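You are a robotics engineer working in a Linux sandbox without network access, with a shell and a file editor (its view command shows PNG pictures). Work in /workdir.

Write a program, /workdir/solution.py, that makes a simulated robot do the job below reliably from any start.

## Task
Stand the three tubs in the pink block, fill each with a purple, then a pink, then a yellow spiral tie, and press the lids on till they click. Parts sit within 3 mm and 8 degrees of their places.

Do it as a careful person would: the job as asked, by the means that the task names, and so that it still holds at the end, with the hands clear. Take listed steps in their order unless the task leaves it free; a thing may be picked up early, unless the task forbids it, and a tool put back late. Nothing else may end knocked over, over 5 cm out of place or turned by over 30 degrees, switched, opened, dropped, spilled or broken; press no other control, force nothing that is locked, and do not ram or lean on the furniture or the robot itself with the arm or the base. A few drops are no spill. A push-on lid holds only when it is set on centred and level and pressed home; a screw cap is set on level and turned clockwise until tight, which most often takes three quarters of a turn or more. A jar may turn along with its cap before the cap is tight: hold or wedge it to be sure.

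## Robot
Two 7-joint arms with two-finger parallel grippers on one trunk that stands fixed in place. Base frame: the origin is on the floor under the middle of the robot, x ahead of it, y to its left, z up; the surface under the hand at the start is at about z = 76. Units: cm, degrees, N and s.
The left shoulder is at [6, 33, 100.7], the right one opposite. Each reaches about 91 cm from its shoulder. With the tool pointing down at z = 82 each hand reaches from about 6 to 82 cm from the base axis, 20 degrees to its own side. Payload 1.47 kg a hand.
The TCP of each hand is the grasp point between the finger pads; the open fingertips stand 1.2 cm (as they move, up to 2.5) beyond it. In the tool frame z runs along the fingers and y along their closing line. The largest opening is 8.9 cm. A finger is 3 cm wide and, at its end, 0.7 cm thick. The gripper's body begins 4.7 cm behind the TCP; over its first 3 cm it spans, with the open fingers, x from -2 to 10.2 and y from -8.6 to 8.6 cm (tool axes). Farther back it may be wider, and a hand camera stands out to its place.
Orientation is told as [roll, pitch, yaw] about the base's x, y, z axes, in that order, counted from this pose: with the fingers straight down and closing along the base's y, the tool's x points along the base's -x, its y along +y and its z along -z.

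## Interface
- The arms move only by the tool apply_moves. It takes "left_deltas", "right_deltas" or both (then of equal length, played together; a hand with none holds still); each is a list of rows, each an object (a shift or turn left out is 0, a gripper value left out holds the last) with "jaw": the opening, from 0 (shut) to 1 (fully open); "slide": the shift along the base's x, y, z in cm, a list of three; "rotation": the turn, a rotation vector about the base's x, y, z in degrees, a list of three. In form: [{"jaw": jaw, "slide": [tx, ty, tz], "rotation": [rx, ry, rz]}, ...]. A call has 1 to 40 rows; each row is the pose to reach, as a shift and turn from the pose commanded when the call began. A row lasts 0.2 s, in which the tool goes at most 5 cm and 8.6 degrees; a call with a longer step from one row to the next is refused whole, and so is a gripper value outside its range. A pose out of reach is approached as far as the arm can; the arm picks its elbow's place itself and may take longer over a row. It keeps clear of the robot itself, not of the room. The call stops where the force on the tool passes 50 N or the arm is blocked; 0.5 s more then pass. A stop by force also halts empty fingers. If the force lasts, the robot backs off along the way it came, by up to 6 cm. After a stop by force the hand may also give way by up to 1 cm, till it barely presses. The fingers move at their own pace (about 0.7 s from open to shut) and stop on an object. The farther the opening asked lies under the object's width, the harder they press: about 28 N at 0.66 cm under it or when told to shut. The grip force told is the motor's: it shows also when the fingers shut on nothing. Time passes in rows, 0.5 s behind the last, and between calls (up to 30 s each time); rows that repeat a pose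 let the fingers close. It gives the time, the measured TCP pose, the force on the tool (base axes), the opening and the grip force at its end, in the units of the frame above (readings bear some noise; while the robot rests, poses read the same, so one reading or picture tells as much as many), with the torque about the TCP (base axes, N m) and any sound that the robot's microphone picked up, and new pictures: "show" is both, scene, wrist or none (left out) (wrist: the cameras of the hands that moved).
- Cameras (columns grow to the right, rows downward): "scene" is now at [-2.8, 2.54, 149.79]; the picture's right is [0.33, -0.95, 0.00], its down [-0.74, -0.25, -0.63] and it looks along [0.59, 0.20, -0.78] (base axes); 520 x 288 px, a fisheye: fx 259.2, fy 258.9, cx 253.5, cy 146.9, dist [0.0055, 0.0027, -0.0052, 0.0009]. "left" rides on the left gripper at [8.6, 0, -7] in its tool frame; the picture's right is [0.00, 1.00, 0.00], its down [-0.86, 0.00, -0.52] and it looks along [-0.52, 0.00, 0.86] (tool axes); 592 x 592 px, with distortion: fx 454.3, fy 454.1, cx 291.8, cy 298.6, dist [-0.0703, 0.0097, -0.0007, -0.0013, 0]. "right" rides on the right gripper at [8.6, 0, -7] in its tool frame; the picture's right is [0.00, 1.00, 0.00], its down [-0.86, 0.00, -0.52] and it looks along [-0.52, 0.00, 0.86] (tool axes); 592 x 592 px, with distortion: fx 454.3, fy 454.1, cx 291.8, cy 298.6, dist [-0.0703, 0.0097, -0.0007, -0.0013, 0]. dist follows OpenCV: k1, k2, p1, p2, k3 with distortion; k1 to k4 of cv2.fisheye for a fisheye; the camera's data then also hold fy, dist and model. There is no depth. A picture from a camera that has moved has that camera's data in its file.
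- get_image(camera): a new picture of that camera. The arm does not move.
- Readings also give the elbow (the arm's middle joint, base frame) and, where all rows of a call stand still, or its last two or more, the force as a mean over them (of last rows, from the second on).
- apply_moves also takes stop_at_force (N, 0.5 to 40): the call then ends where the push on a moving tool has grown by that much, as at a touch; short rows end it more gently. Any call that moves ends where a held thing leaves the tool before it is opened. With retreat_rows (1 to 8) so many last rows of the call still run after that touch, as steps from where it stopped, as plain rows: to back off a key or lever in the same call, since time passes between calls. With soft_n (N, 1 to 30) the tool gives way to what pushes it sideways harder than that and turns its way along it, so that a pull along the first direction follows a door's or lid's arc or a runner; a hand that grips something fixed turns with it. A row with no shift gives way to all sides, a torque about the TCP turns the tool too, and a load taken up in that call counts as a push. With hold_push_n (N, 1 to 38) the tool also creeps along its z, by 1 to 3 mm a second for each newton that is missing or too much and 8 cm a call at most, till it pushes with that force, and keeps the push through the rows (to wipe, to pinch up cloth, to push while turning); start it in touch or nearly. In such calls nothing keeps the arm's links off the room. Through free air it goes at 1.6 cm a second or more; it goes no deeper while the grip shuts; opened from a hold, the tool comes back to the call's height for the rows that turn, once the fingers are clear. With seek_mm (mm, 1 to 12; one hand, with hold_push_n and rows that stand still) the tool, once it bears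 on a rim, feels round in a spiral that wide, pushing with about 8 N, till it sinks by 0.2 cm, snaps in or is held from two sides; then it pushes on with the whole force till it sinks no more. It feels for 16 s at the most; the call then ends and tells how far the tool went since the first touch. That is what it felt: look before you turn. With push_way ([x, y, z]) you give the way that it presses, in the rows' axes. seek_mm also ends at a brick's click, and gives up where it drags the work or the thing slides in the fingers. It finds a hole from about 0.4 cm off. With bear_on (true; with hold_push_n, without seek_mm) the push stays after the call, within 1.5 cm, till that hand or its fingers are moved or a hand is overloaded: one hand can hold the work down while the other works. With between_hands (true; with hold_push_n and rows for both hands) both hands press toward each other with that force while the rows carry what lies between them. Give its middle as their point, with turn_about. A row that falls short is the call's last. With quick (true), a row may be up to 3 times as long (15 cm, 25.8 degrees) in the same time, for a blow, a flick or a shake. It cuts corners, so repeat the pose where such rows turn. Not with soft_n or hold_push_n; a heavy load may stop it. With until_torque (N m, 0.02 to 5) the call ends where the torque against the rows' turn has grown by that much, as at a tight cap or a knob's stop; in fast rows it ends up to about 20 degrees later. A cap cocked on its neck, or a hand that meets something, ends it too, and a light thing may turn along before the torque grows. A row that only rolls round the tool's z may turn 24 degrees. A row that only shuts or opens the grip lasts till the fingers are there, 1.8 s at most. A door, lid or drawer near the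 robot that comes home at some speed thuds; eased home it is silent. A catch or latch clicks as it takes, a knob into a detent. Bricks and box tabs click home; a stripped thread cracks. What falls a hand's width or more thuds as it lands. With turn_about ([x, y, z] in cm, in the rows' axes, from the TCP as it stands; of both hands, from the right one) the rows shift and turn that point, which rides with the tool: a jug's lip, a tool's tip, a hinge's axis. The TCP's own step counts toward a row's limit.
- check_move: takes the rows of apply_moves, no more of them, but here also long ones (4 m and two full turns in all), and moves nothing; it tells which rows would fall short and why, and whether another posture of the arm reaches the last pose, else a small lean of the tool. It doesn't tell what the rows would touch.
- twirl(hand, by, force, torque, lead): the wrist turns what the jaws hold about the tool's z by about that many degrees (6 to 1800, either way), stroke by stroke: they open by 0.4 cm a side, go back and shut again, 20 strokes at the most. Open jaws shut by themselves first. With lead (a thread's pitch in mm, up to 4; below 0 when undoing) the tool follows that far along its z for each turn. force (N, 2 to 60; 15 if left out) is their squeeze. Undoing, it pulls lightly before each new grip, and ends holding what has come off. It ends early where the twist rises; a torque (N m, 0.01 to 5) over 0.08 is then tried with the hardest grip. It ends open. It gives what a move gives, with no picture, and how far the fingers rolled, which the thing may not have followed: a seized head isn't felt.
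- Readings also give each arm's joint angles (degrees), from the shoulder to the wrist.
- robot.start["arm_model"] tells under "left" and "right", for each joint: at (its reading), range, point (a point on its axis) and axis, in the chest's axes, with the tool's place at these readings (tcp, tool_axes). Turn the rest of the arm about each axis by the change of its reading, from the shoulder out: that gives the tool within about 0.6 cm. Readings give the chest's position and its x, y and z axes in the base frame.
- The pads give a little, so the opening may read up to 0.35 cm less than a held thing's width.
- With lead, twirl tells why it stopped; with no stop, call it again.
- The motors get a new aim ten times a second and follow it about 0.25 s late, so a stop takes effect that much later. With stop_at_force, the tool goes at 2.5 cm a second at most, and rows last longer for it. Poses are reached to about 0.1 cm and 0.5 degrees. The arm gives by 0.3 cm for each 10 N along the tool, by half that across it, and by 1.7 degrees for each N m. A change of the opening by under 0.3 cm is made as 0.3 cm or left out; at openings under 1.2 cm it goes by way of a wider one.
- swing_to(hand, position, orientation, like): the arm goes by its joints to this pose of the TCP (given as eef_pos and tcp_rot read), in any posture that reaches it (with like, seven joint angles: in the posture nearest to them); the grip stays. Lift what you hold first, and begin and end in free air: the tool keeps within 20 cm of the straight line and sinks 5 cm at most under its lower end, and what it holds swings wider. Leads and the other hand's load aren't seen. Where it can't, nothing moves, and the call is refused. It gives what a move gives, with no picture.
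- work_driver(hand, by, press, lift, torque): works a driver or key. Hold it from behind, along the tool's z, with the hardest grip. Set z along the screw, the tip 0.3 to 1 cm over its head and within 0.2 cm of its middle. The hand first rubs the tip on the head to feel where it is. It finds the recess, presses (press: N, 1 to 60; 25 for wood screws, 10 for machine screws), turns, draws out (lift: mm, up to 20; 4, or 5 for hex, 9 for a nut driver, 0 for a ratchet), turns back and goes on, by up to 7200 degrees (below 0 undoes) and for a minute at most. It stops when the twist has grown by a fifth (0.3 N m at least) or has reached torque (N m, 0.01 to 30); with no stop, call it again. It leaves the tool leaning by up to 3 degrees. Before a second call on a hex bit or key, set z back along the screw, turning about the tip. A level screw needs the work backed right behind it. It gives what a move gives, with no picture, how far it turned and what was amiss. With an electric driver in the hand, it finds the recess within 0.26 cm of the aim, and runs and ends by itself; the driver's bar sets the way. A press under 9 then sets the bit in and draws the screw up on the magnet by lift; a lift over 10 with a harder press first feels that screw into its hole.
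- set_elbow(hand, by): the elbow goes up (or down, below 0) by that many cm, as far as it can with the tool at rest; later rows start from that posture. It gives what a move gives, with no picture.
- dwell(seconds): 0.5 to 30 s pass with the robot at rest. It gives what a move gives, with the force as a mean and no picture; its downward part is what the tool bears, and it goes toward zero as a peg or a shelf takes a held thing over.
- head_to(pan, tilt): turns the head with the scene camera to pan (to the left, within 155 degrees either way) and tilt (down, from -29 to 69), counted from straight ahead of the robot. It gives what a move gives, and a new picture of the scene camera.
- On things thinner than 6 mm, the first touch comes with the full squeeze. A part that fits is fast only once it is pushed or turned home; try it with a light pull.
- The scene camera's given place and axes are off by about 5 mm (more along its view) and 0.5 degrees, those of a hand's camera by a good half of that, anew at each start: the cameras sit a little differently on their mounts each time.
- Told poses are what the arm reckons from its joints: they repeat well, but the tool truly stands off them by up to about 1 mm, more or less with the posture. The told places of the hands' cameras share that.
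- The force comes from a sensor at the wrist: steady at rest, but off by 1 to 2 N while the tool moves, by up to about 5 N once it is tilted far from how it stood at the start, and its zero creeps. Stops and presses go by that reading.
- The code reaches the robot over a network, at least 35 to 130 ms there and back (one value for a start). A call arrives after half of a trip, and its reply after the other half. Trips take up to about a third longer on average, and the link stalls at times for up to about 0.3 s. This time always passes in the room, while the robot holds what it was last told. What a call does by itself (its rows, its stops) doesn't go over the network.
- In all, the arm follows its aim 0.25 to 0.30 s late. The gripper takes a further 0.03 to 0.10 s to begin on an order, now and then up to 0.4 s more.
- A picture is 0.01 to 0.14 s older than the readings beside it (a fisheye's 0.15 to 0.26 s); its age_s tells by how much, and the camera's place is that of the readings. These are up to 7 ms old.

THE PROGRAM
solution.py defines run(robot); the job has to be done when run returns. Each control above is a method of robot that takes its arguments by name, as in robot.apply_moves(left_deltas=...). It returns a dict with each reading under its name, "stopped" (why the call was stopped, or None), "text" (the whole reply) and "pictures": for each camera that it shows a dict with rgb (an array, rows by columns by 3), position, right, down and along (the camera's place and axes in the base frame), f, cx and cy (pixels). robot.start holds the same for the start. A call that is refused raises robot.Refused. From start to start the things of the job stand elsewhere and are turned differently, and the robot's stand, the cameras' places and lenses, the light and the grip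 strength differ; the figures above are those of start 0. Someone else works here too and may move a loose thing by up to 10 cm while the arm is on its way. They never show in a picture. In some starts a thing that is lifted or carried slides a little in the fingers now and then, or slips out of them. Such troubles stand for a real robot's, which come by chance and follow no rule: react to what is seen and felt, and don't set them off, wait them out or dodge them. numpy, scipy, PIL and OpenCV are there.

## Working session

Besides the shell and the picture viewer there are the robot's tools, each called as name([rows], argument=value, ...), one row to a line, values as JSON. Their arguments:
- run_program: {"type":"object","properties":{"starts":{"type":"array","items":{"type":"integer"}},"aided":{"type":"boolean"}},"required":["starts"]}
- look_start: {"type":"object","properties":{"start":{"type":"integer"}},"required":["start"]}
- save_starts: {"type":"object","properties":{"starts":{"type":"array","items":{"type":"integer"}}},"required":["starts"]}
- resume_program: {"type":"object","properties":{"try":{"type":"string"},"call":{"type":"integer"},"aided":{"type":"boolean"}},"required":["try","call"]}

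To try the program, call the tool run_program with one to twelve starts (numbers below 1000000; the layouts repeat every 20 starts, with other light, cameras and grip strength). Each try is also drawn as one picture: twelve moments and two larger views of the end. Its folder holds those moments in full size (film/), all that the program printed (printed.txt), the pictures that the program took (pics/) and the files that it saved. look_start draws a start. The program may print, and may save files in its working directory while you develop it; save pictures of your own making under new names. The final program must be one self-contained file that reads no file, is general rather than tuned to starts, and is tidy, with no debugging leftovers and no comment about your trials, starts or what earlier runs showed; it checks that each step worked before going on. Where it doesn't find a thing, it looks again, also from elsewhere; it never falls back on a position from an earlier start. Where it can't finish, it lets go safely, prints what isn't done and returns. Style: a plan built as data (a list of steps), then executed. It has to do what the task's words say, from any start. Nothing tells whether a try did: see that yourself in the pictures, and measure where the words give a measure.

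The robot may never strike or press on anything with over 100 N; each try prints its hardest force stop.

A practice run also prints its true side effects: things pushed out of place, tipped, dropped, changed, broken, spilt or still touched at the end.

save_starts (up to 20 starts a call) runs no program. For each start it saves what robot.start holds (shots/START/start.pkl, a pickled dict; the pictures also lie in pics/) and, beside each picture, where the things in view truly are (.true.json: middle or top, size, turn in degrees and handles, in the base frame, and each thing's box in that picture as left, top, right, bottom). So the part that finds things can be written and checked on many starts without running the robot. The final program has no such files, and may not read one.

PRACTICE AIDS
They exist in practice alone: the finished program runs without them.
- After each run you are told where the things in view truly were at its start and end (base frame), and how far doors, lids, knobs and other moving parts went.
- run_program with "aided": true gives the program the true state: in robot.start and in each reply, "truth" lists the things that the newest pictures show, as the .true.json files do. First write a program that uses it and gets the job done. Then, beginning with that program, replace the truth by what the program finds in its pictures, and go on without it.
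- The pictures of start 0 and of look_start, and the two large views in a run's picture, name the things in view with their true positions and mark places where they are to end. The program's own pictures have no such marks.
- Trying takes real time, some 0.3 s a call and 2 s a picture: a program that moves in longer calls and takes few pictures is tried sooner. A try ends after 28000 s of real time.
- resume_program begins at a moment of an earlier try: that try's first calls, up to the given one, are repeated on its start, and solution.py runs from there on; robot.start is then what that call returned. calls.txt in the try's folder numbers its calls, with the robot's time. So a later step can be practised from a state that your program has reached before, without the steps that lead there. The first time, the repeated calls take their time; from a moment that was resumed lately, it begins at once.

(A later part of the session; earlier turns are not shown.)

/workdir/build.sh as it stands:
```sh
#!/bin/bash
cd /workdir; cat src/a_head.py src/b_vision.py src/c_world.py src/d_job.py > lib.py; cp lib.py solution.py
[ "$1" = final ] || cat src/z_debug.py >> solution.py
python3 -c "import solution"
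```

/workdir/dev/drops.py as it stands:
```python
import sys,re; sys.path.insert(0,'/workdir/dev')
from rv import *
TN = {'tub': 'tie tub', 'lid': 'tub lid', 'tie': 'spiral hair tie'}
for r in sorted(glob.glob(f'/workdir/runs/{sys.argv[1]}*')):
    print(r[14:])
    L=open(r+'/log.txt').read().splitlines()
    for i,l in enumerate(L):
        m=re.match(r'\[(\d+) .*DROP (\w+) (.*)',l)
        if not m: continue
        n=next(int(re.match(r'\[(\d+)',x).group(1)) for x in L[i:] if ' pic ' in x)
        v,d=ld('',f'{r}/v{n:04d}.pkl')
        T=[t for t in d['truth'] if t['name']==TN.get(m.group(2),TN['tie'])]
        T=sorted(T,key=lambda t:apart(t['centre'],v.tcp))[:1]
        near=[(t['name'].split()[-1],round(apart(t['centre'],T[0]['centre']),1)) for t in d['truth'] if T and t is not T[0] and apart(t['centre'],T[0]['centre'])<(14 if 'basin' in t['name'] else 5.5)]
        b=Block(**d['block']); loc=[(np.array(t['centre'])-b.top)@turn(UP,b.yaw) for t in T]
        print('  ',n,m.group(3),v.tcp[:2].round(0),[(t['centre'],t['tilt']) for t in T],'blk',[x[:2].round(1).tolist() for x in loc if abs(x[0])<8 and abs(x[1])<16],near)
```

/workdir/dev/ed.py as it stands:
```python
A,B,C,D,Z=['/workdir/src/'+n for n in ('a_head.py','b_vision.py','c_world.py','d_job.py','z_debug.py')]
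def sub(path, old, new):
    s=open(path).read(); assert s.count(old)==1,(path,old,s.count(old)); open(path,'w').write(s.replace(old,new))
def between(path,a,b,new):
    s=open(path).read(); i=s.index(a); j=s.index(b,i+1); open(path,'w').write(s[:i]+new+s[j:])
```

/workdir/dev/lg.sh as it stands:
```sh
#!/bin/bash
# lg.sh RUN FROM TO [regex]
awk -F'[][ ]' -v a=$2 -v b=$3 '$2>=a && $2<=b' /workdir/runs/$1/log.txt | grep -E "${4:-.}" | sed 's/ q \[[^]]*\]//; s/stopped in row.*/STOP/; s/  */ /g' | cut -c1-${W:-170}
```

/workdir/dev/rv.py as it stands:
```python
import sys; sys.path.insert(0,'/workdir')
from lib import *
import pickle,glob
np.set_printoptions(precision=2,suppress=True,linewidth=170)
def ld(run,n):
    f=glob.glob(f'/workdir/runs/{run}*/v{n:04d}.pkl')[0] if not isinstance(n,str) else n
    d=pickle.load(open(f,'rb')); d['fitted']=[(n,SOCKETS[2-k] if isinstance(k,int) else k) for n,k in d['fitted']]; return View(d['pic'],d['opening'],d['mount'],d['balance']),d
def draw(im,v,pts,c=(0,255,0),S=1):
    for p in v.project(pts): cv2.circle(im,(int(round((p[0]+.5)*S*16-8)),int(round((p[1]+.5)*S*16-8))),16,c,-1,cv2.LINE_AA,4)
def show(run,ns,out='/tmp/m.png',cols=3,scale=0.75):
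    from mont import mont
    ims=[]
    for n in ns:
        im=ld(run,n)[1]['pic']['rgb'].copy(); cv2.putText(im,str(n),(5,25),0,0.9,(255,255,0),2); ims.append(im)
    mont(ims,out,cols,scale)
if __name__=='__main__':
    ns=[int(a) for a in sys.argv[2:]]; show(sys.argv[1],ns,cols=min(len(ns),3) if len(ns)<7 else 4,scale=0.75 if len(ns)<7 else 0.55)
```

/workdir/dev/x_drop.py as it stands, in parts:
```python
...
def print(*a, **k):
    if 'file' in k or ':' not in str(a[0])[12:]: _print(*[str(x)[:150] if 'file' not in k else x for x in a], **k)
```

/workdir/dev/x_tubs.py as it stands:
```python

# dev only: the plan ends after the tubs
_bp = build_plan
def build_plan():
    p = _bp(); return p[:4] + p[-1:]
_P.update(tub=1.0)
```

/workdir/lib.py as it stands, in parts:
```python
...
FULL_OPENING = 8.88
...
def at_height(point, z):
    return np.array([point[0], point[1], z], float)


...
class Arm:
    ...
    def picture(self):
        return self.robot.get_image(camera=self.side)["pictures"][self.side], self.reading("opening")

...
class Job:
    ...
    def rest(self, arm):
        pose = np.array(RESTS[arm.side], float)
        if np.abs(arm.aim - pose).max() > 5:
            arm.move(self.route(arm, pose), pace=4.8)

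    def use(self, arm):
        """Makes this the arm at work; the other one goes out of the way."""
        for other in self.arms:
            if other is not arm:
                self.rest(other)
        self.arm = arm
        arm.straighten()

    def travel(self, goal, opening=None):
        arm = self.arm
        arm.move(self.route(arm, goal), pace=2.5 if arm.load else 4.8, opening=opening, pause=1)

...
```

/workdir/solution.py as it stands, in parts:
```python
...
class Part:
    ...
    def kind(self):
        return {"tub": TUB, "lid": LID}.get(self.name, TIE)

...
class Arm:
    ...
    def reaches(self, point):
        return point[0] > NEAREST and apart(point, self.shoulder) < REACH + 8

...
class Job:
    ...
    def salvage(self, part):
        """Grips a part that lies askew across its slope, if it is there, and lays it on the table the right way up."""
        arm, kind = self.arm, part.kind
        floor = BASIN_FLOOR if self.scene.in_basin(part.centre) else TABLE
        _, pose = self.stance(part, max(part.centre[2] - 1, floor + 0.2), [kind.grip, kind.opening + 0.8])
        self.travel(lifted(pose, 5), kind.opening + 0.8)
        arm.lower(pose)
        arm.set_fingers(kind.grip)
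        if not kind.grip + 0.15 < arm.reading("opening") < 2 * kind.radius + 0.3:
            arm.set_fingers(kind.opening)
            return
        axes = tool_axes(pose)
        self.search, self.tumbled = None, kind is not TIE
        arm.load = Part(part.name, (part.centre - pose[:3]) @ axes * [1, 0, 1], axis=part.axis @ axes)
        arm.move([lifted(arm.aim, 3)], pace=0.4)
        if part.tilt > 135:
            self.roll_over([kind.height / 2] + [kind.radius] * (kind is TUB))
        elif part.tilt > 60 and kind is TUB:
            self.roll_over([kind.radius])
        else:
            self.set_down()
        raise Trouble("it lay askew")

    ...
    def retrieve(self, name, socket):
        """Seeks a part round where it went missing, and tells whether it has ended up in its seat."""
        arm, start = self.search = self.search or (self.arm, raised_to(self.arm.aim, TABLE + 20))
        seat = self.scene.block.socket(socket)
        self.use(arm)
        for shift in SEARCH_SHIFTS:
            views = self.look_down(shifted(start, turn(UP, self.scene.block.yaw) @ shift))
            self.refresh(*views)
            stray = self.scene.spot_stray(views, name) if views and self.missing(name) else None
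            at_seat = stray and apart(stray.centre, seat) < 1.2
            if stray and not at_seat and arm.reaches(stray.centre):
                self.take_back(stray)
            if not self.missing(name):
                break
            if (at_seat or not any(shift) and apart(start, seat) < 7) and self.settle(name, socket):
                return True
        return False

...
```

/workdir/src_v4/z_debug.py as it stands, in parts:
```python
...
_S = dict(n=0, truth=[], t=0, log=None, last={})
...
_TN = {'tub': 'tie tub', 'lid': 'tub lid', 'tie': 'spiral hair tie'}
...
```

```bash
cd /workdir && cat >> src/z_debug.py <<'E'
def _after(job):
    arm = job.arms[1]; job.use(arm); job.travel(np.r_[at_height(job.scene.block.top - [8, 0, 0], 105), 0, 0, 0], FULL_OPENING); arm.picture(); job.rest(arm)
    print('tilts', [(t['name'][-3:], t['centre'][2], t['tilt']) for t in _S['truth'] if t['name'] in _TN.values() and t['tilt'] > 3])
E
./build.sh && cat dev/x_drop.py dev/x_tubs.py >> solution.py && awk 'length>120' lib.py
```

```text
(no output)
```

run_program(starts=[216,217,228,230,231,232], aided=true)

```text
start 216: the program ran to its end; ended at 388 s after 223 calls; force stops 0; side effects: none; picture: runs/024_start216/film.png
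truly, at the start (base frame, cm): counter display block middle [54.3, 18.7, 77.0], turned -91.0 degrees; tie tub middle [43.3, 28.7, 77.8], turned -83.0 degrees; spiral hair tie middle [49.4, 44.9, 76.9], turned 79.0 degrees; spiral hair tie middle [49.3, -9.5, 76.9], turned 110.0 degrees; spiral hair tie middle [50.5, 55.9, 76.9], turned 113.0 degrees; tie tub middle [38.2, 21.1, 77.8], turned 124.0 degrees; spiral hair tie middle [39.8, -15.0, 76.9], turned 133.0 degrees; spiral hair tie middle [43.2, 47.7, 76.9], turned 136.0 degrees; spiral hair tie middle [50.8, -16.1, 76.9], turned 167.0 degrees; tie tub middle [45.2, 5.8, 77.8], turned 32.0 degrees; spiral hair tie middle [53.9, 50.0, 76.9], turned 159.0 degrees; spiral hair tie middle [44.9, -19.6, 76.9], turned -170.0 degrees; spiral hair tie middle [42.6, -8.8, 76.9], turned -153.0 degrees; tub lid middle [35.3, 31.9, 76.6], turned -103.0 degrees; tub lid middle [29.7, 22.1, 76.6], turned -122.0 degrees; tub lid middle [36.3, 4.1, 76.6], turned 115.0 degrees
truly, at the end (base frame, cm): counter display block middle [54.2, 18.7, 77.0], turned -91.0 degrees; tie tub middle [54.3, 26.5, 78.4], turned -77.0 degrees; spiral hair tie middle [49.4, 44.9, 76.9], turned 79.0 degrees; spiral hair tie middle [50.5, 55.9, 76.9], turned 113.0 degrees; tie tub middle [54.2, 18.8, 78.4], turned -160.0 degrees; spiral hair tie middle [39.8, -15.0, 76.9], turned 133.0 degrees; tie tub middle [54.0, 10.9, 78.4], turned -2.0 degrees; spiral hair tie middle [53.9, 50.0, 76.9], turned 159.0 degrees; spiral hair tie middle [44.9, -19.6, 76.9], turned -170.0 degrees; spiral hair tie middle [42.6, -8.8, 76.9], turned -153.0 degrees; tub lid middle [35.3, 31.9, 76.6], turned -103.0 degrees; tub lid middle [29.7, 22.1, 76.6],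 turned -122.0 degrees; tub lid middle [36.3, 4.1, 76.6], turned 115.0 degrees; spiral hair tie middle [43.9, 54.5, 76.9], turned 79.0 degrees; first spiral tie basin middle [48.2, 50.6, 79.0], turned -101.0 degrees
All three tubs are filled and closed.
tilts []

start 217: the program ran to its end; ended at 285 s after 163 calls; force stops 0; side effects: none; picture: runs/024_start217/film.png
truly, at the start (base frame, cm): counter display block middle [55.8, 18.3, 77.0], turned -83.0 degrees; tie tub middle [60.2, 43.2, 77.8], turned -61.0 degrees; spiral hair tie middle [45.1, -6.4, 76.9], turned 117.0 degrees; tie tub middle [45.4, 16.2, 77.8], turned 53.0 degrees; spiral hair tie middle [36.2, -12.9, 76.9], turned 140.0 degrees; spiral hair tie middle [47.3, -12.8, 76.9], turned 174.0 degrees; tie tub middle [63.6, 0.3, 77.8], turned 173.0 degrees; spiral hair tie middle [41.8, -16.9, 76.9], turned -163.0 degrees; spiral hair tie middle [38.3, -6.4, 76.9], turned -146.0 degrees; tub lid middle [30.7, 31.9, 76.6], turned -20.0 degrees; tub lid middle [43.0, 28.0, 76.6], turned 154.0 degrees; tub lid middle [33.0, 12.7, 76.6], turned -144.0 degrees; second spiral tie basin middle [41.7, -11.1, 79.0], turned -80.0 degrees; first spiral tie basin middle [41.0, 53.9, 79.0], turned -93.0 degrees; leaflet middle [79.7, 26.4, 89.3], turned -82.0 degrees
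truly, at the end (base frame, cm): counter display block middle [55.8, 18.3, 77.0], turned -83.0 degrees; tie tub middle [54.9, 26.0, 78.4], turned -166.0 degrees; spiral hair tie middle [45.1, -6.4, 76.9], turned 117.0 degrees; tie tub middle [56.6, 10.5, 78.4], turned 53.0 degrees; spiral hair tie middle [36.2, -12.9, 76.9], turned 140.0 degrees; spiral hair tie middle [47.3, -12.8, 76.9], turned 174.0 degrees; tie tub middle [55.9, 18.4, 78.4], turned 75.0 degrees; spiral hair tie middle [41.8, -16.9, 76.9], turned -163.0 degrees; spiral hair tie middle [38.3, -6.4, 76.9], turned -146.0 degrees; tub lid middle [30.7, 31.9, 76.6], turned -20.0 degrees; tub lid middle [43.0, 28.0, 76.6], turned 154.0 degrees; tub lid middle [33.0, 12.7, 76.6], turned -144.0 degrees; first spiral tie basin middle [41.0, 53.9, 79.0], turned -93.0 degrees; spiral hair tie middle [36.2, 57.2, 76.9], turned 87.0 degrees
All three tubs are filled and closed.
tilts []

start 228: the program ran to its end; ended at 310 s after 188 calls; force stops 0; side effects: none; picture: runs/024_start228/film.png
truly, at the start (base frame, cm): counter display block middle [52.9, 15.1, 77.0], turned 81.0 degrees; tie tub middle [33.3, 18.7, 77.8], turned -70.0 degrees; spiral hair tie middle [46.9, 43.5, 76.9], turned 103.0 degrees; spiral hair tie middle [39.6, -11.8, 76.9], turned 106.0 degrees; spiral hair tie middle [43.4, 54.0, 76.9], turned 137.0 degrees; tie tub middle [41.9, 27.2, 77.8], turned 132.0 degrees; spiral hair tie middle [29.7, -16.7, 76.9], turned 129.0 degrees; spiral hair tie middle [40.1, 43.5, 76.9], turned 160.0 degrees; spiral hair tie middle [40.6, -18.6, 76.9], turned 163.0 degrees; tie tub middle [41.0, 12.1, 77.8], turned -106.0 degrees; spiral hair tie middle [48.9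, 50.0, 76.9], turned -177.0 degrees; spiral hair tie middle [34.5, -21.6, 76.9], turned -174.0 degrees; spiral hair tie middle [32.9, -10.7, 76.9], turned -157.0 degrees; tub lid middle [26.8, 28.3, 76.6], turned 114.0 degrees; tub lid middle [29.2, 1.8, 76.6], turned -112.0 degrees; tub lid middle [53.9, -7.3, 76.6], turned -104.0 degrees
truly, at the end (base frame, cm): counter display block middle [52.8, 15.1, 77.0], turned 81.0 degrees; tie tub middle [52.8, 15.1, 78.4], turned -86.0 degrees; spiral hair tie middle [46.9, 43.5, 76.9], turned 103.0 degrees; spiral hair tie middle [39.6, -11.8, 76.9], turned 106.0 degrees; spiral hair tie middle [43.4, 54.0, 76.9], turned 137.0 degrees; tie tub middle [54.0, 22.8, 78.4], turned -32.0 degrees; spiral hair tie middle [29.7, -16.7, 76.9], turned 129.0 degrees; spiral hair tie middle [40.1, 43.5, 76.9], turned 160.0 degrees; spiral hair tie middle [40.6, -18.6, 76.9], turned 163.0 degrees; tie tub middle [51.5, 7.4, 78.4], turned -106.0 degrees; spiral hair tie middle [48.9, 50.0, 76.9], turned -177.0 degrees; spiral hair tie middle [34.5, -21.6, 76.9], turned -174.0 degrees; spiral hair tie middle [32.9, -10.7, 76.9], turned -157.0 degrees; tub lid middle [26.8, 28.3, 76.6], turned 114.0 degrees; tub lid middle [29.2, 1.8, 76.6], turned -112.0 degrees; tub lid middle [53.9, -7.3, 76.6], turned -104.0 degrees
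All three tubs are filled and closed.
tilts []

start 230: the program ran to its end; ended at 1310 s after 677 calls; force stops 0; side effects: none; picture: runs/024_start230/film.png
truly, at the start (base frame, cm): counter display block middle [59.4, 21.5, 77.0], turned -106.0 degrees; tie tub middle [41.9, 16.1, 77.8], turned -122.0 degrees; spiral hair tie middle [43.7, 48.1, 76.9], turned 99.0 degrees; spiral hair tie middle [43.8, -4.7, 76.9], turned 105.0 degrees; spiral hair tie middle [41.0, 58.8, 76.9], turned 133.0 degrees; tie tub middle [63.4, 41.3, 77.8], turned 23.0 degrees; spiral hair tie middle [33.8, -9.3, 76.9], turned 128.0 degrees; spiral hair tie middle [36.9, 48.5, 76.9], turned 156.0 degrees; spiral hair tie middle [44.6, -11.5, 76.9], turned 162.0 degrees; tie tub middle [61.5, 1.6, 77.8], turned 108.0 degrees; spiral hair tie middle [46.3, 54.4, 76.9], turned 179.0 degrees; spiral hair tie middle [38.4, -14.3, 76.9], turned -175.0 degrees; spiral hair tie middle [37.1, -3.4, 76.9], turned -158.0 degrees; tub lid middle [33.7, 28.7, 76.6], turned 115.0 degrees; tub lid middle [46.1, 33.4, 76.6], turned -60.0 degrees; tub lid middle [32.6, 9.0, 76.6], turned 149.0 degrees
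truly, at the end (base frame, cm): counter display block middle [72.1, 21.5, 77.0], turned -74.0 degrees; tie tub middle [72.0, 21.5, 78.4], turned -72.0 degrees; spiral hair tie middle [43.7, 48.1, 76.9], turned 99.0 degrees; spiral hair tie middle [41.0, 58.8, 76.9], turned 133.0 degrees; tie tub middle [69.9, 28.9, 78.4], turned 19.0 degrees; spiral hair tie middle [33.8, -9.3, 76.9], turned 128.0 degrees; spiral hair tie middle [44.6, -11.5, 76.9], turned 162.0 degrees; tie tub middle [74.3, 14.1, 78.4], turned 157.0 degrees; spiral hair tie middle [46.3, 54.4, 76.9], turned 179.0 degrees; spiral hair tie middle [38.4, -14.3, 76.9], turned -175.0 degrees; spiral hair tie middle [37.1, -3.4, 76.9], turned -158.0 degrees; tub lid middle [33.7, 28.7, 76.6], turned 115.0 degrees; tub lid middle [46.1, 33.4, 76.6], turned -60.0 degrees; tub lid middle [32.6, 9.0, 76.6], turned 149.0 degrees; first spiral tie basin middle [40.6, 53.0, 79.0], turned -81.0 degrees; spiral hair tie middle [35.3, 55.1, 76.9], turned 99.0 degrees
Not done: stand a tub in the right socket
tilts []

start 231: the program ran to its end; ended at 346 s after 199 calls; force stops 0; side effects: none; picture: runs/024_start231/film.png
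truly, at the start (base frame, cm): counter display block middle [53.1, 12.4, 77.0], turned -93.0 degrees; tie tub middle [37.9, 19.2, 77.8], turned -178.0 degrees; spiral hair tie middle [38.8, 38.2, 76.9], turned 95.0 degrees; spiral hair tie middle [39.3, -14.1, 76.9], turned 110.0 degrees; spiral hair tie middle [36.9, 49.1, 76.9], turned 129.0 degrees; tie tub middle [55.0, 35.3, 77.8], turned 134.0 degrees; spiral hair tie middle [29.7, -19.5, 76.9], turned 133.0 degrees; spiral hair tie middle [32.1, 39.1, 76.9], turned 152.0 degrees; spiral hair tie middle [40.7, -20.7, 76.9], turned 167.0 degrees; tie tub middle [42.3, -0.8, 77.8], turned 21.0 degrees; spiral hair tie middle [41.8, 44.4, 76.9], turned 175.0 degrees; spiral hair tie middle [34.7, -24.1, 76.9], turned -170.0 degrees; spiral hair tie middle [32.5, -13.3, 76.9], turned -153.0 degrees; tub lid middle [26.5, 22.3, 76.6], turned 141.0 degrees; tub lid middle [25.4, 13.4, 76.6], turned 104.0 degrees; tub lid middle [33.7, 2.6, 76.6], turned 105.0 degrees
truly, at the end (base frame, cm): counter display block middle [53.1, 12.3, 77.0], turned -93.0 degrees; tie tub middle [53.1, 12.3, 78.4], turned 178.0 degrees; spiral hair tie middle [38.8, 38.2, 76.9], turned 95.0 degrees; spiral hair tie middle [39.3, -14.1, 76.9], turned 110.0 degrees; spiral hair tie middle [36.9, 49.1, 76.9], turned 129.0 degrees; tie tub middle [53.5, 20.1, 78.4], turned 36.0 degrees; spiral hair tie middle [29.7, -19.5, 76.9], turned 133.0 degrees; spiral hair tie middle [32.1, 39.1, 76.9], turned 152.0 degrees; spiral hair tie middle [40.7, -20.7, 76.9], turned 167.0 degrees; tie tub middle [52.6, 4.5, 78.4], turned 9.0 degrees; spiral hair tie middle [41.8, 44.4, 76.9], turned 175.0 degrees; spiral hair tie middle [34.7,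 -24.1, 76.9], turned -170.0 degrees; spiral hair tie middle [32.5, -13.3, 76.9], turned -153.0 degrees; tub lid middle [26.5, 22.3, 76.6], turned 141.0 degrees; tub lid middle [25.4, 13.4, 76.6], turned 104.0 degrees; tub lid middle [33.7, 2.6, 76.6], turned 105.0 degrees
All three tubs are filled and closed.
tilts []

start 232: the program ran to its end; ended at 385 s after 213 calls; force stops 0; side effects: none; picture: runs/024_start232/film.png
truly, at the start (base frame, cm): counter display block middle [58.2, 14.4, 77.0], turned -80.0 degrees; tie tub middle [44.1, 17.4, 77.8], turned -13.0 degrees; spiral hair tie middle [47.3, 40.3, 76.9], turned 87.0 degrees; spiral hair tie middle [45.9, -10.4, 76.9], turned 107.0 degrees; tie tub middle [63.4, -3.5, 77.8], turned -174.0 degrees; spiral hair tie middle [36.1, -15.4, 76.9], turned 130.0 degrees; spiral hair tie middle [40.8, 42.2, 76.9], turned 144.0 degrees; spiral hair tie middle [47.0, -17.1, 76.9], turned 164.0 degrees; tie tub middle [44.7, 9.9, 77.8], turned -173.0 degrees; spiral hair tie middle [51.2, 45.9, 76.9], turned 167.0 degrees; spiral hair tie middle [40.9, -20.2, 76.9], turned -173.0 degrees; spiral hair tie middle [39.2, -9.3, 76.9], turned -156.0 degrees; tub lid middle [35.7, 27.0, 76.6], turned -62.0 degrees; tub lid middle [30.8, 15.5, 76.6], turned 111.0 degrees; tub lid middle [33.5, 2.4, 76.6], turned 81.0 degrees; second spiral tie basin middle [41.8, -14.5, 79.0], turned -90.0 degrees
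truly, at the end (base frame, cm): counter display block middle [58.2, 14.5, 77.0], turned -80.0 degrees; tie tub middle [56.8, 22.1, 78.4], turned 72.0 degrees; spiral hair tie middle [45.9, -10.4, 76.9], turned 107.0 degrees; tie tub middle [59.6, 6.8, 78.4], turned -147.0 degrees; spiral hair tie middle [36.1, -15.4, 76.9], turned 130.0 degrees; spiral hair tie middle [47.0, -17.1, 76.9], turned 164.0 degrees; tie tub middle [58.2, 14.4, 78.4], turned 177.0 degrees; spiral hair tie middle [40.9, -20.2, 76.9], turned -173.0 degrees; spiral hair tie middle [39.2, -9.3, 76.9], turned -156.0 degrees; tub lid middle [35.7, 27.0, 76.6], turned -62.0 degrees; tub lid middle [30.8, 15.5, 76.6], turned 111.0 degrees; tub lid middle [33.5, 2.4, 76.6], turned 81.0 degrees; spiral hair tie middle [40.6, 49.1, 76.9], turned 87.0 degrees; first spiral tie basin middle [45.4, 45.8, 79.0], turned -93.0 degrees
All three tubs are filled and closed.
tilts []
```

```bash
cd /workdir && W=170 dev/lg.sh 024_start230 18 130 'DROP|stray|roll_over|upside|survey|!! put_in|look_down|>> pick|salvage|inspect|note_block|STOP|locate_held'; python3 dev/drops.py 024_start230
```

```text
[18 22.0] note_block -> <block [59.32 21.39 78. ] -15.8 s0.36>
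[19 22.0] >> pick ( <tub [61.42 1.5 77.8 ] s0.69 t0.0 err[-0.08 -0.1 0. ] ttilt 0> [ 61.42 1.5 80.06 0. 0. -15.63])
[28 45.2] DROP tub ('tub', 'right') [55.7 10.7 83.6]
[28 45.2] !! put_in it slipped out of the fingers
[31 47.6] note_block -> <block [59.31 21.44 78. ] -15.9 s0.35>
[31 47.6] >> look_down ( [57.19 13.89 96. 0. 0. -6.49])
[36 50.6] spot_stray -> <tub [57.35 13.79 78.54] s0.27 t11.3 err[ 0.15 0.09 -0.56] ttilt 22>
[38 62.7] note_block -> <block [59.39 21.46 78.04] -15.9 s0.35>
[38 62.7] inspect -> None
[38 62.7] >> salvage ( <tub [57.25 13.96 79.44] s1.00 t0.0 err[0.05 0.26 0.34] ttilt 22>)
[42 71.6] >> look_down ( [47.57 16.63 96. 0. 0. -6.49])
[47 74.9] spot_stray -> <tub [57.17 13.91 79.14] s0.27 t19.3 err[-0.13 0.01 0.14] ttilt 20>
[49 86.4] note_block -> <block [59.39 21.44 78.05] -15.9 s0.35>
[49 86.4] inspect -> None
[49 86.4] >> salvage ( <tub [57.26 13.94 79.45] s1.00 t0.0 err[-0.04 0.04 0.45] ttilt 20>)
[53 95.1] >> look_down ( [48.28 0.83 96. 0. 0. -6.49])
[58 98.6] spot_stray -> <tub [57.28 13.67 79.15] s0.32 t22.0 err[0.08 0.07 0.05] ttilt 22>
[60 111.5] note_block -> <block [59.4 21.38 78.01] -15.8 s0.36>
[60 111.5] inspect -> None
[60 111.5] >> salvage ( <tub [57.27 13.88 79.41] s1.00 t0.0 err[0.07 0.28 0.31] ttilt 22>)
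[64 120.2] >> look_down ( [56.46 29.68 96. 0. 0. -6.49])
[69 124.0] spot_stray -> None
[69 124.0] >> look_down ( [37.94 19.34 96. 0. 0. -6.49])
[74 136.5] spot_stray -> <tub [44.29 32.17 78.87] s0.23 t37.9 ?>
[74 136.5] >> salvage ( <tub [44.29 32.17 78.87] s0.23 t37.9 ?>)
[78 154.5] >> survey ()
[96 180.0] note_block -> <block [59.3 21.37 77.97] -15.8 s0.38>
[97 180.0] >> pick ( <tub [41.87 15.97 77.8 ] s0.71 t0.0 err[-0.03 -0.13 0. ] ttilt 0> [ 41.87 15.97 80.06 0. 0. -11.42])
[106 199.9] locate_held -> <tub [57.18 13.79 81.39] s0.60 t0.5 err[ 0.08 -0.01 -0.01] ttilt 0>
[106 199.9] note_block -> <block [61.89 20.87 78.03] -3.1 s0.12>
[108 204.0] locate_held -> <tub [61.46 13.05 80.04] s0.65 t0.2 err[ 0.06 -0.05 0.04] ttilt 0>
[108 204.0] note_block -> None
[108 204.0] !! put_in the block is no longer where it was seen
[111 207.4] note_block -> <block [64.44 20.64 78.04] 10.5 s0.30>
[116 218.2] >> look_down ( [53.53 11.37 96. 0. 0. 9.51])
[121 221.1] spot_stray -> <tub [53.39 11.19 77.8 ] s0.68 t0.0 err[-0.01 -0.11 0. ] ttilt 0>
[124 235.2] upside_down -> False
[124 235.2] >> look_down ( [43.7 9.54 96. 0. 0. 9.51])
[129 238.4] spot_stray -> None
[129 238.4] >> look_down ( [51.36 -4.29 96. 0. 0. 9.51])
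024_start230
   31 ('tub', 'right') [55.7 10.7 83.6] [57. 14.] [([57.2, 13.7, 79.1], 22)] blk [[0.1, -8.0]] []
   357 ('tub', 'middle') [71.  21.3 83.6] [72. 21.] [([71.9, 21.5, 79.1], 21)] blk [[-0.1, -0.1]] [('block', np.float64(0.1))]
   560 ('tub', 'left') [67.5 34.7 83.6] [69. 31.] [([67.2, 35.2, 78.7], 34)] blk [[-0.7, 14.4]] []
```

```bash
cd /workdir; W=170 dev/lg.sh 024_start230 38 53 'mv|stance'; echo; grep -h -A5 ">> salvage" runs/02[2-4]*/log.txt | grep -E "salvage|mv" | sed 's/ q \[[^]]*\]//; s/stopped in row.*/STOP/' | awk '/>> salvage/{t=($0~/ttilt/)?$(NF):"?"; n=0} /mv/{n++; if(n==3 && t!="?") {for(i=1;i<=NF;i++) if($i=="o") printf "%s %s %s | ", t, $(i+1), $(i+2)}}'
```

```text
[38 62.7] stance -> ([1. 0. 0.] [57.25 13.96 80.8 0. 0. 1.6 ])
[39 64.9] mv l 3 [57.28, 13.96, 85.77] [-0.2, 0.0, 1.7] F [-0.1, -0.3, 0.0] o 6.67 0.1 
[40 68.9] mv l 17 [57.26, 13.96, 80.8] [-0.2, 0.0, 1.6] F [0.2, -0.3, 0.1] o 6.67 0.1 
[41 70.4] mv l 2 [57.29, 13.94, 81.02] [-0.3, -0.1, 1.6] F [-1.1, 0.5, 3.1] o 5.12 22.8 
[42 71.6] mv l 2 [57.32, 13.95, 80.81] [0.2, -0.1, 1.6] F [0.0, -0.2, 0.1] o 5.91 0.0 
[44 73.5] mv l 6 [45.17, 13.39, 96.0] [-0.1, 0.0, -6.3] F [0.0, -0.5, 0.1] o 8.88 0.0 
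[46 74.9] mv l 3 [46.0, 20.32, 96.0] [0.0, 0.0, -6.4] F [0.1, -0.4, 0.0] o 8.88 0.1 
[48 86.4] mv l 12 [57.24, 13.94, 87.22] [0.0, 0.1, -6.4] F [-0.2, -0.1, 0.1] o 8.88 0.1 
[49 86.4] stance -> ([1. 0. 0.] [57.26 13.94 80.81 0. 0. 1.58])
[50 88.7] mv l 3 [57.25, 13.92, 85.78] [0.0, 0.0, 1.5] F [-0.1, -0.4, 0.1] o 6.67 0.0 
[51 92.7] mv l 17 [57.23, 13.97, 80.8] [0.0, 0.1, 1.5] F [0.1, -0.3, 0.4] o 6.67 0.1 
[52 93.9] mv l 2 [57.29, 13.96, 80.99] [-0.1, 0.0, 1.4] F [-0.7, 0.4, 3.0] o 5.15 23.2 
[53 95.1] mv l 2 [57.27, 13.95, 80.82] [-0.1, -0.1, 1.4] F [-0.1, -0.2, 0.0] o 5.84 0.0 

90>) 4.64 13.4 | 32>) 4.64 15.9 | 90>) 4.64 10.5 | 0>) 4.67 13.9 | 20>) 4.67 13.2 | 21>) 4.61 11.1 | 31>) 4.67 12.7 | 90>) 4.61 8.0 | 34>) 4.64 9.8 | 22>) 4.6 14.1 | 90>) 4.59 12.5 | 0>) 4.64 16.0 | 35>) 4.72 16.7 | 39>) 4.67 13.7 | 90>) 4.67 11.2 | 162>) 4.67 13.6 | 37>) 4.73 13.6 | 24>) 4.64 13.5 | 0>) 4.64 16.3 | 0>) 4.68 13.5 | 90>) 4.55 10.9 | 22>) 4.64 13.7 | 23>) 4.67 11.8 | 90>) 4.67 11.6 | 20>) 4.67 14.2 | 40>) 4.72 16.2 | 38>) 4.64 14.0 | 42>) 4.65 13.1 | 24>) 4.67 13.0 | 25>) 4.61 11.6 | 90>) 4.61 11.4 | 23>) 4.72 16.5 | 39>) 4.64 10.6 | 39>) 4.73 14.1 | 17>) 4.68 14.4 | 0>) 4.68 14.0 | 22>) 5.12 22.8 | 20>) 5.15 23.2 | 22>) 5.21 22.3 | 21>) 4.79 15.2 | 34>) 5.05 26.1 | 32>) 5.02 26.3 | 38>) 4.65 12.9 | 34>) 4.67 15.4 | 23>) 4.6 13.2 | 39>) 4.71 15.7 | 38>) 4.67 13.5 | 21>) 4.73 13.4 | 90>) 4.61 10.1 | 
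```

```bash
cd /workdir && python3 - <<'E'
import sys; sys.path.insert(0,'dev')
from ed import *
sub(D,"< 2 * kind.radius + 0.3:","< 2.3 * kind.radius:")
sub(D,"if stray and not at_seat and arm.reaches(stray.centre):","if stray and (stray.tilt > 10 or not at_seat) and arm.reaches(stray.centre):")
E
./build.sh && cat dev/x_drop.py dev/x_tubs.py >> solution.py
```

```text
(no output)
```

run_program(starts=[230,234,235,237,238,241], aided=true)

```text
start 230: the program ran to its end; ended at 345 s after 191 calls; force stops 0; side effects: none; picture: runs/025_start230/film.png
truly, at the start (base frame, cm): counter display block middle [59.4, 21.5, 77.0], turned -106.0 degrees; tie tub middle [41.9, 16.1, 77.8], turned -122.0 degrees; spiral hair tie middle [43.7, 48.1, 76.9], turned 99.0 degrees; spiral hair tie middle [43.8, -4.7, 76.9], turned 105.0 degrees; spiral hair tie middle [41.0, 58.8, 76.9], turned 133.0 degrees; tie tub middle [63.4, 41.3, 77.8], turned 23.0 degrees; spiral hair tie middle [33.8, -9.3, 76.9], turned 128.0 degrees; spiral hair tie middle [36.9, 48.5, 76.9], turned 156.0 degrees; spiral hair tie middle [44.6, -11.5, 76.9], turned 162.0 degrees; tie tub middle [61.5, 1.6, 77.8], turned 108.0 degrees; spiral hair tie middle [46.3, 54.4, 76.9], turned 179.0 degrees; spiral hair tie middle [38.4, -14.3, 76.9], turned -175.0 degrees; spiral hair tie middle [37.1, -3.4, 76.9], turned -158.0 degrees; tub lid middle [33.7, 28.7, 76.6], turned 115.0 degrees; tub lid middle [46.1, 33.4, 76.6], turned -60.0 degrees; tub lid middle [32.6, 9.0, 76.6], turned 149.0 degrees
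truly, at the end (base frame, cm): counter display block middle [59.5, 21.4, 77.0], turned -106.0 degrees; tie tub middle [59.6, 21.4, 78.4], turned -159.0 degrees; spiral hair tie middle [43.7, 48.1, 76.9], turned 99.0 degrees; spiral hair tie middle [41.0, 58.8, 76.9], turned 133.0 degrees; tie tub middle [61.6, 28.9, 78.4], turned -51.0 degrees; spiral hair tie middle [33.8, -9.3, 76.9], turned 128.0 degrees; spiral hair tie middle [36.9, 48.5, 76.9], turned 156.0 degrees; spiral hair tie middle [44.6, -11.5, 76.9], turned 162.0 degrees; tie tub middle [57.3, 14.0, 78.4], turned 33.0 degrees; spiral hair tie middle [46.3, 54.4, 76.9], turned 179.0 degrees; spiral hair tie middle [38.4, -14.3, 76.9], turned -175.0 degrees; spiral hair tie middle [37.1, -3.4, 76.9], turned -158.0 degrees; tub lid middle [33.7, 28.7, 76.6], turned 115.0 degrees; tub lid middle [46.1, 33.4, 76.6], turned -60.0 degrees; tub lid middle [32.6, 9.0, 76.6], turned 149.0 degrees; first spiral tie basin middle [40.6, 53.0, 79.0], turned -81.0 degrees
All three tubs are filled and closed.
tilts []

start 234: the program ran to its end; ended at 357 s after 203 calls; force stops 0; side effects: none; picture: runs/025_start234/film.png
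truly, at the start (base frame, cm): counter display block middle [63.7, 15.7, 77.0], turned -91.0 degrees; tie tub middle [47.7, 24.2, 77.8], turned -63.0 degrees; spiral hair tie middle [61.1, 42.4, 76.9], turned 89.0 degrees; spiral hair tie middle [58.8, -13.4, 76.9], turned 109.0 degrees; spiral hair tie middle [60.4, 53.5, 76.9], turned 123.0 degrees; tie tub middle [47.9, 16.6, 77.8], turned 73.0 degrees; spiral hair tie middle [49.2, -18.8, 76.9], turned 132.0 degrees; spiral hair tie middle [54.5, 44.1, 76.9], turned 146.0 degrees; spiral hair tie middle [60.2, -20.1, 76.9], turned 166.0 degrees; tie tub middle [52.8, 6.3, 77.8], turned -119.0 degrees; spiral hair tie middle [64.7, 48.2, 76.9], turned 169.0 degrees; spiral hair tie middle [54.2, -23.4, 76.9], turned -171.0 degrees; spiral hair tie middle [52.1, -12.6, 76.9], turned -154.0 degrees; tub lid middle [39.3, 35.8, 76.6], turned 158.0 degrees; tub lid middle [35.4, 18.2, 76.6], turned 101.0 degrees; tub lid middle [35.6, 0.6, 76.6], turned 90.0 degrees
truly, at the end (base frame, cm): counter display block middle [63.7, 15.7, 77.0], turned -91.0 degrees; tie tub middle [63.7, 23.5, 78.4], turned -60.0 degrees; spiral hair tie middle [61.1, 42.4, 76.9], turned 89.0 degrees; spiral hair tie middle [58.8, -13.4, 76.9], turned 109.0 degrees; tie tub middle [63.6, 15.7, 78.4], turned 155.0 degrees; spiral hair tie middle [49.2, -18.8, 76.9], turned 132.0 degrees; spiral hair tie middle [60.2, -20.1, 76.9], turned 166.0 degrees; tie tub middle [63.5, 7.9, 78.4], turned -131.0 degrees; spiral hair tie middle [54.2, -23.4, 76.9], turned -171.0 degrees; spiral hair tie middle [52.1, -12.6, 76.9], turned -154.0 degrees; tub lid middle [39.3, 35.8, 76.6], turned 158.0 degrees; tub lid middle [35.4, 18.2, 76.6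], turned 101.0 degrees; tub lid middle [35.6, 0.6, 76.6], turned 90.0 degrees; first spiral tie basin middle [58.9, 47.8, 79.0], turned -91.0 degrees
All three tubs are filled and closed.
tilts []

start 235: the program ran to its end; ended at 360 s after 208 calls; force stops 0; side effects: none; picture: runs/025_start235/film.png
truly, at the start (base frame, cm): counter display block middle [51.9, 14.0, 77.0], turned 106.0 degrees; tie tub middle [39.4, 23.4, 77.8], turned -93.0 degrees; spiral hair tie middle [42.2, 39.9, 76.9], turned 101.0 degrees; spiral hair tie middle [47.5, -9.8, 76.9], turned 112.0 degrees; spiral hair tie middle [39.1, 50.5, 76.9], turned 135.0 degrees; tie tub middle [38.4, 15.4, 77.8], turned -118.0 degrees; spiral hair tie middle [38.1, -15.6, 76.9], turned 135.0 degrees; spiral hair tie middle [35.3, 40.1, 76.9], turned 158.0 degrees; spiral hair tie middle [49.1, -16.5, 76.9], turned 169.0 degrees; tie tub middle [39.0, 5.8, 77.8], turned -100.0 degrees; spiral hair tie middle [44.5, 46.4, 76.9], turned -179.0 degrees; spiral hair tie middle [43.3, -20.0, 76.9], turned -168.0 degrees; spiral hair tie middle [40.7, -9.3, 76.9], turned -151.0 degrees; tub lid middle [28.2, 26.1, 76.6], turned 90.0 degrees; tub lid middle [30.4, 14.9, 76.6], turned 84.0 degrees; tub lid middle [27.7, 5.5, 76.6], turned -82.0 degrees
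truly, at the end (base frame, cm): counter display block middle [51.8, 14.0, 77.0], turned 106.0 degrees; tie tub middle [49.6, 21.4, 78.4], turned -97.0 degrees; spiral hair tie middle [42.2, 39.9, 76.9], turned 101.0 degrees; spiral hair tie middle [47.5, -9.8, 76.9], turned 112.0 degrees; spiral hair tie middle [39.1, 50.5, 76.9], turned 135.0 degrees; tie tub middle [51.8, 14.0, 78.4], turned -118.0 degrees; spiral hair tie middle [38.1, -15.6, 76.9], turned 135.0 degrees; spiral hair tie middle [35.3, 40.1, 76.9], turned 158.0 degrees; tie tub middle [53.9, 6.5, 78.4], turned -86.0 degrees; spiral hair tie middle [44.5, 46.4, 76.9], turned -179.0 degrees; spiral hair tie middle [43.3, -20.0, 76.9], turned -168.0 degrees; spiral hair tie middle [40.7, -9.3, 76.9], turned -151.0 degrees; tub lid middle [28.2, 26.1, 76.6], turned 90.0 degrees; tub lid middle [30.4, 14.9, 76.6], turned 84.0 degrees; tub lid middle [27.7, 5.5, 76.6], turned -82.0 degrees; first spiral tie basin middle [38.9, 44.7, 79.0], turned -79.0 degrees
All three tubs are filled and closed.
tilts []

start 237: the program ran to its end; ended at 343 s after 203 calls; force stops 0; side effects: none; picture: runs/025_start237/film.png
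truly, at the start (base frame, cm): counter display block middle [55.8, 18.3, 77.0], turned -83.0 degrees; tie tub middle [60.2, 43.2, 77.8], turned -61.0 degrees; spiral hair tie middle [42.9, 48.4, 76.9], turned 87.0 degrees; spiral hair tie middle [45.1, -6.4, 76.9], turned 117.0 degrees; tie tub middle [45.4, 16.2, 77.8], turned 53.0 degrees; spiral hair tie middle [36.2, -12.9, 76.9], turned 140.0 degrees; spiral hair tie middle [47.3, -12.8, 76.9], turned 174.0 degrees; tie tub middle [63.6, 0.3, 77.8], turned 173.0 degrees; spiral hair tie middle [41.8, -16.9, 76.9], turned -163.0 degrees; spiral hair tie middle [38.3, -6.4, 76.9], turned -146.0 degrees; tub lid middle [30.7, 31.9, 76.6], turned -20.0 degrees; tub lid middle [43.0, 28.0, 76.6], turned 154.0 degrees; tub lid middle [33.0, 12.7, 76.6], turned -144.0 degrees; second spiral tie basin middle [41.7, -11.1, 79.0], turned -80.0 degrees
truly, at the end (base frame, cm): counter display block middle [55.8, 18.2, 77.0], turned -83.0 degrees; tie tub middle [54.8, 25.9, 78.4], turned -73.0 degrees; spiral hair tie middle [45.1, -6.4, 76.9], turned 117.0 degrees; tie tub middle [55.8, 18.2, 78.4], turned 78.0 degrees; spiral hair tie middle [36.2, -12.9, 76.9], turned 140.0 degrees; spiral hair tie middle [47.3, -12.8, 76.9], turned 174.0 degrees; tie tub middle [56.6, 10.4, 78.4], turned 129.0 degrees; spiral hair tie middle [41.8, -16.9, 76.9], turned -163.0 degrees; spiral hair tie middle [38.3, -6.4, 76.9], turned -146.0 degrees; tub lid middle [30.7, 31.9, 76.6], turned -20.0 degrees; tub lid middle [43.0, 28.0, 76.6], turned 154.0 degrees; tub lid middle [33.0, 12.7, 76.6], turned -144.0 degrees; first spiral tie basin middle [41.0, 53.9, 79.0], turned -93.0 degrees
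All three tubs are filled and closed.
tilts []

start 238: the program ran to its end; ended at 359 s after 201 calls; force stops 0; side effects: none; picture: runs/025_start238/film.png
truly, at the start (base frame, cm): counter display block middle [51.0, 21.0, 77.0], turned -90.0 degrees; tie tub middle [42.0, 34.1, 77.8], turned 145.0 degrees; spiral hair tie middle [38.4, 47.3, 76.9], turned 83.0 degrees; spiral hair tie middle [47.2, -8.9, 76.9], turned 108.0 degrees; spiral hair tie middle [38.8, 58.3, 76.9], turned 117.0 degrees; tie tub middle [62.6, 38.3, 77.8], turned -15.0 degrees; spiral hair tie middle [37.5, -14.1, 76.9], turned 131.0 degrees; spiral hair tie middle [32.0, 49.6, 76.9], turned 140.0 degrees; spiral hair tie middle [48.4, -15.6, 76.9], turned 165.0 degrees; tie tub middle [36.5, 10.0, 77.8], turned 60.0 degrees; spiral hair tie middle [42.4, -18.8, 76.9], turned -172.0 degrees; spiral hair tie middle [40.4, -8.0, 76.9], turned -155.0 degrees; tub lid middle [30.4, 33.2, 76.6], turned -48.0 degrees; tub lid middle [41.3, 21.9, 76.6], turned 94.0 degrees; tub lid middle [28.6, 3.6, 76.6], turned -83.0 degrees; second spiral tie basin middle [43.2, -13.1, 79.0], turned -89.0 degrees
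truly, at the end (base frame, cm): counter display block middle [51.0, 21.1, 77.0], turned -90.0 degrees; tie tub middle [50.9, 21.2, 78.4], turned 74.0 degrees; spiral hair tie middle [38.4, 47.3, 76.9], turned 83.0 degrees; spiral hair tie middle [38.8, 58.3, 76.9], turned 117.0 degrees; tie tub middle [51.0, 28.8, 78.4], turned -47.0 degrees; spiral hair tie middle [37.5, -14.1, 76.9], turned 131.0 degrees; spiral hair tie middle [32.0, 49.6, 76.9], turned 140.0 degrees; tie tub middle [50.9, 13.2, 78.4], turned 55.0 degrees; spiral hair tie middle [42.4, -18.8, 76.9], turned -172.0 degrees; spiral hair tie middle [40.4, -8.0, 76.9], turned -155.0 degrees; tub lid middle [30.4, 33.2, 76.6], turned -48.0 degrees; tub lid middle [41.3, 21.9, 76.6], turned 94.0 degrees; tub lid middle [28.6, 3.6, 76.6], turned -83.0 degrees; first spiral tie basin middle [36.8, 52.9, 79.0], turned -97.0 degrees; spiral hair tie middle [32.2, 56.5, 76.9], turned 83.0 degrees
All three tubs are filled and closed.
tilts []

start 241: the program ran to its end; ended at 357 s after 204 calls; force stops 0; side effects: none; picture: runs/025_start241/film.png
truly, at the start (base frame, cm): counter display block middle [55.7, 14.2, 77.0], turned -88.0 degrees; tie tub middle [40.5, 28.8, 77.8], turned 19.0 degrees; spiral hair tie middle [48.3, 40.0, 76.9], turned 91.0 degrees; spiral hair tie middle [47.2, -8.3, 76.9], turned 104.0 degrees; spiral hair tie middle [47.1, 51.0, 76.9], turned 125.0 degrees; tie tub middle [45.1, 15.3, 77.8], turned -45.0 degrees; spiral hair tie middle [37.1, -12.7, 76.9], turned 127.0 degrees; spiral hair tie middle [41.6, 41.5, 76.9], turned 148.0 degrees; spiral hair tie middle [47.9, -15.1, 76.9], turned 161.0 degrees; tie tub middle [71.8, -12.3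, 77.8], turned 10.0 degrees; spiral hair tie middle [51.7, 46.0, 76.9], turned 171.0 degrees; spiral hair tie middle [41.7, -17.8, 76.9], turned -176.0 degrees; spiral hair tie middle [40.5, -6.8, 76.9], turned -159.0 degrees; tub lid middle [31.0, 27.4, 76.6], turned -69.0 degrees; tub lid middle [30.8, 13.8, 76.6], turned 75.0 degrees; tub lid middle [34.7, 5.7, 76.6], turned -85.0 degrees
truly, at the end (base frame, cm): counter display block middle [55.7, 14.2, 77.0], turned -88.0 degrees; tie tub middle [55.3, 21.9, 78.4], turned -12.0 degrees; spiral hair tie middle [48.3, 40.0, 76.9], turned 91.0 degrees; spiral hair tie middle [47.2, -8.3, 76.9], turned 104.0 degrees; tie tub middle [55.6, 14.1, 78.4], turned -45.0 degrees; spiral hair tie middle [37.1, -12.7, 76.9], turned 127.0 degrees; spiral hair tie middle [47.9, -15.1, 76.9], turned 161.0 degrees; tie tub middle [55.9, 6.4, 78.4], turned 56.0 degrees; spiral hair tie middle [41.7, -17.8, 76.9], turned -176.0 degrees; spiral hair tie middle [40.5, -6.8, 76.9], turned -159.0 degrees; tub lid middle [31.0, 27.4, 76.6], turned -69.0 degrees; tub lid middle [30.8, 13.8, 76.6], turned 75.0 degrees; tub lid middle [34.7, 5.7, 76.6], turned -85.0 degrees; spiral hair tie middle [40.9, 48.2, 76.9], turned 91.0 degrees; first spiral tie basin middle [45.9, 45.3, 79.0], turned -89.0 degrees
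All three tubs are filled and closed.
tilts []
```

```bash
cd /workdir && rm -rf src_v4 && cp -r src src_v4 && ./build.sh && cat dev/x_drop.py >> solution.py && echo "_P.update(tie=0.5)" >> solution.py; df -h /workdir | tail -1
```

```text
/dev/vda        252G   13G   69G  16% /
```

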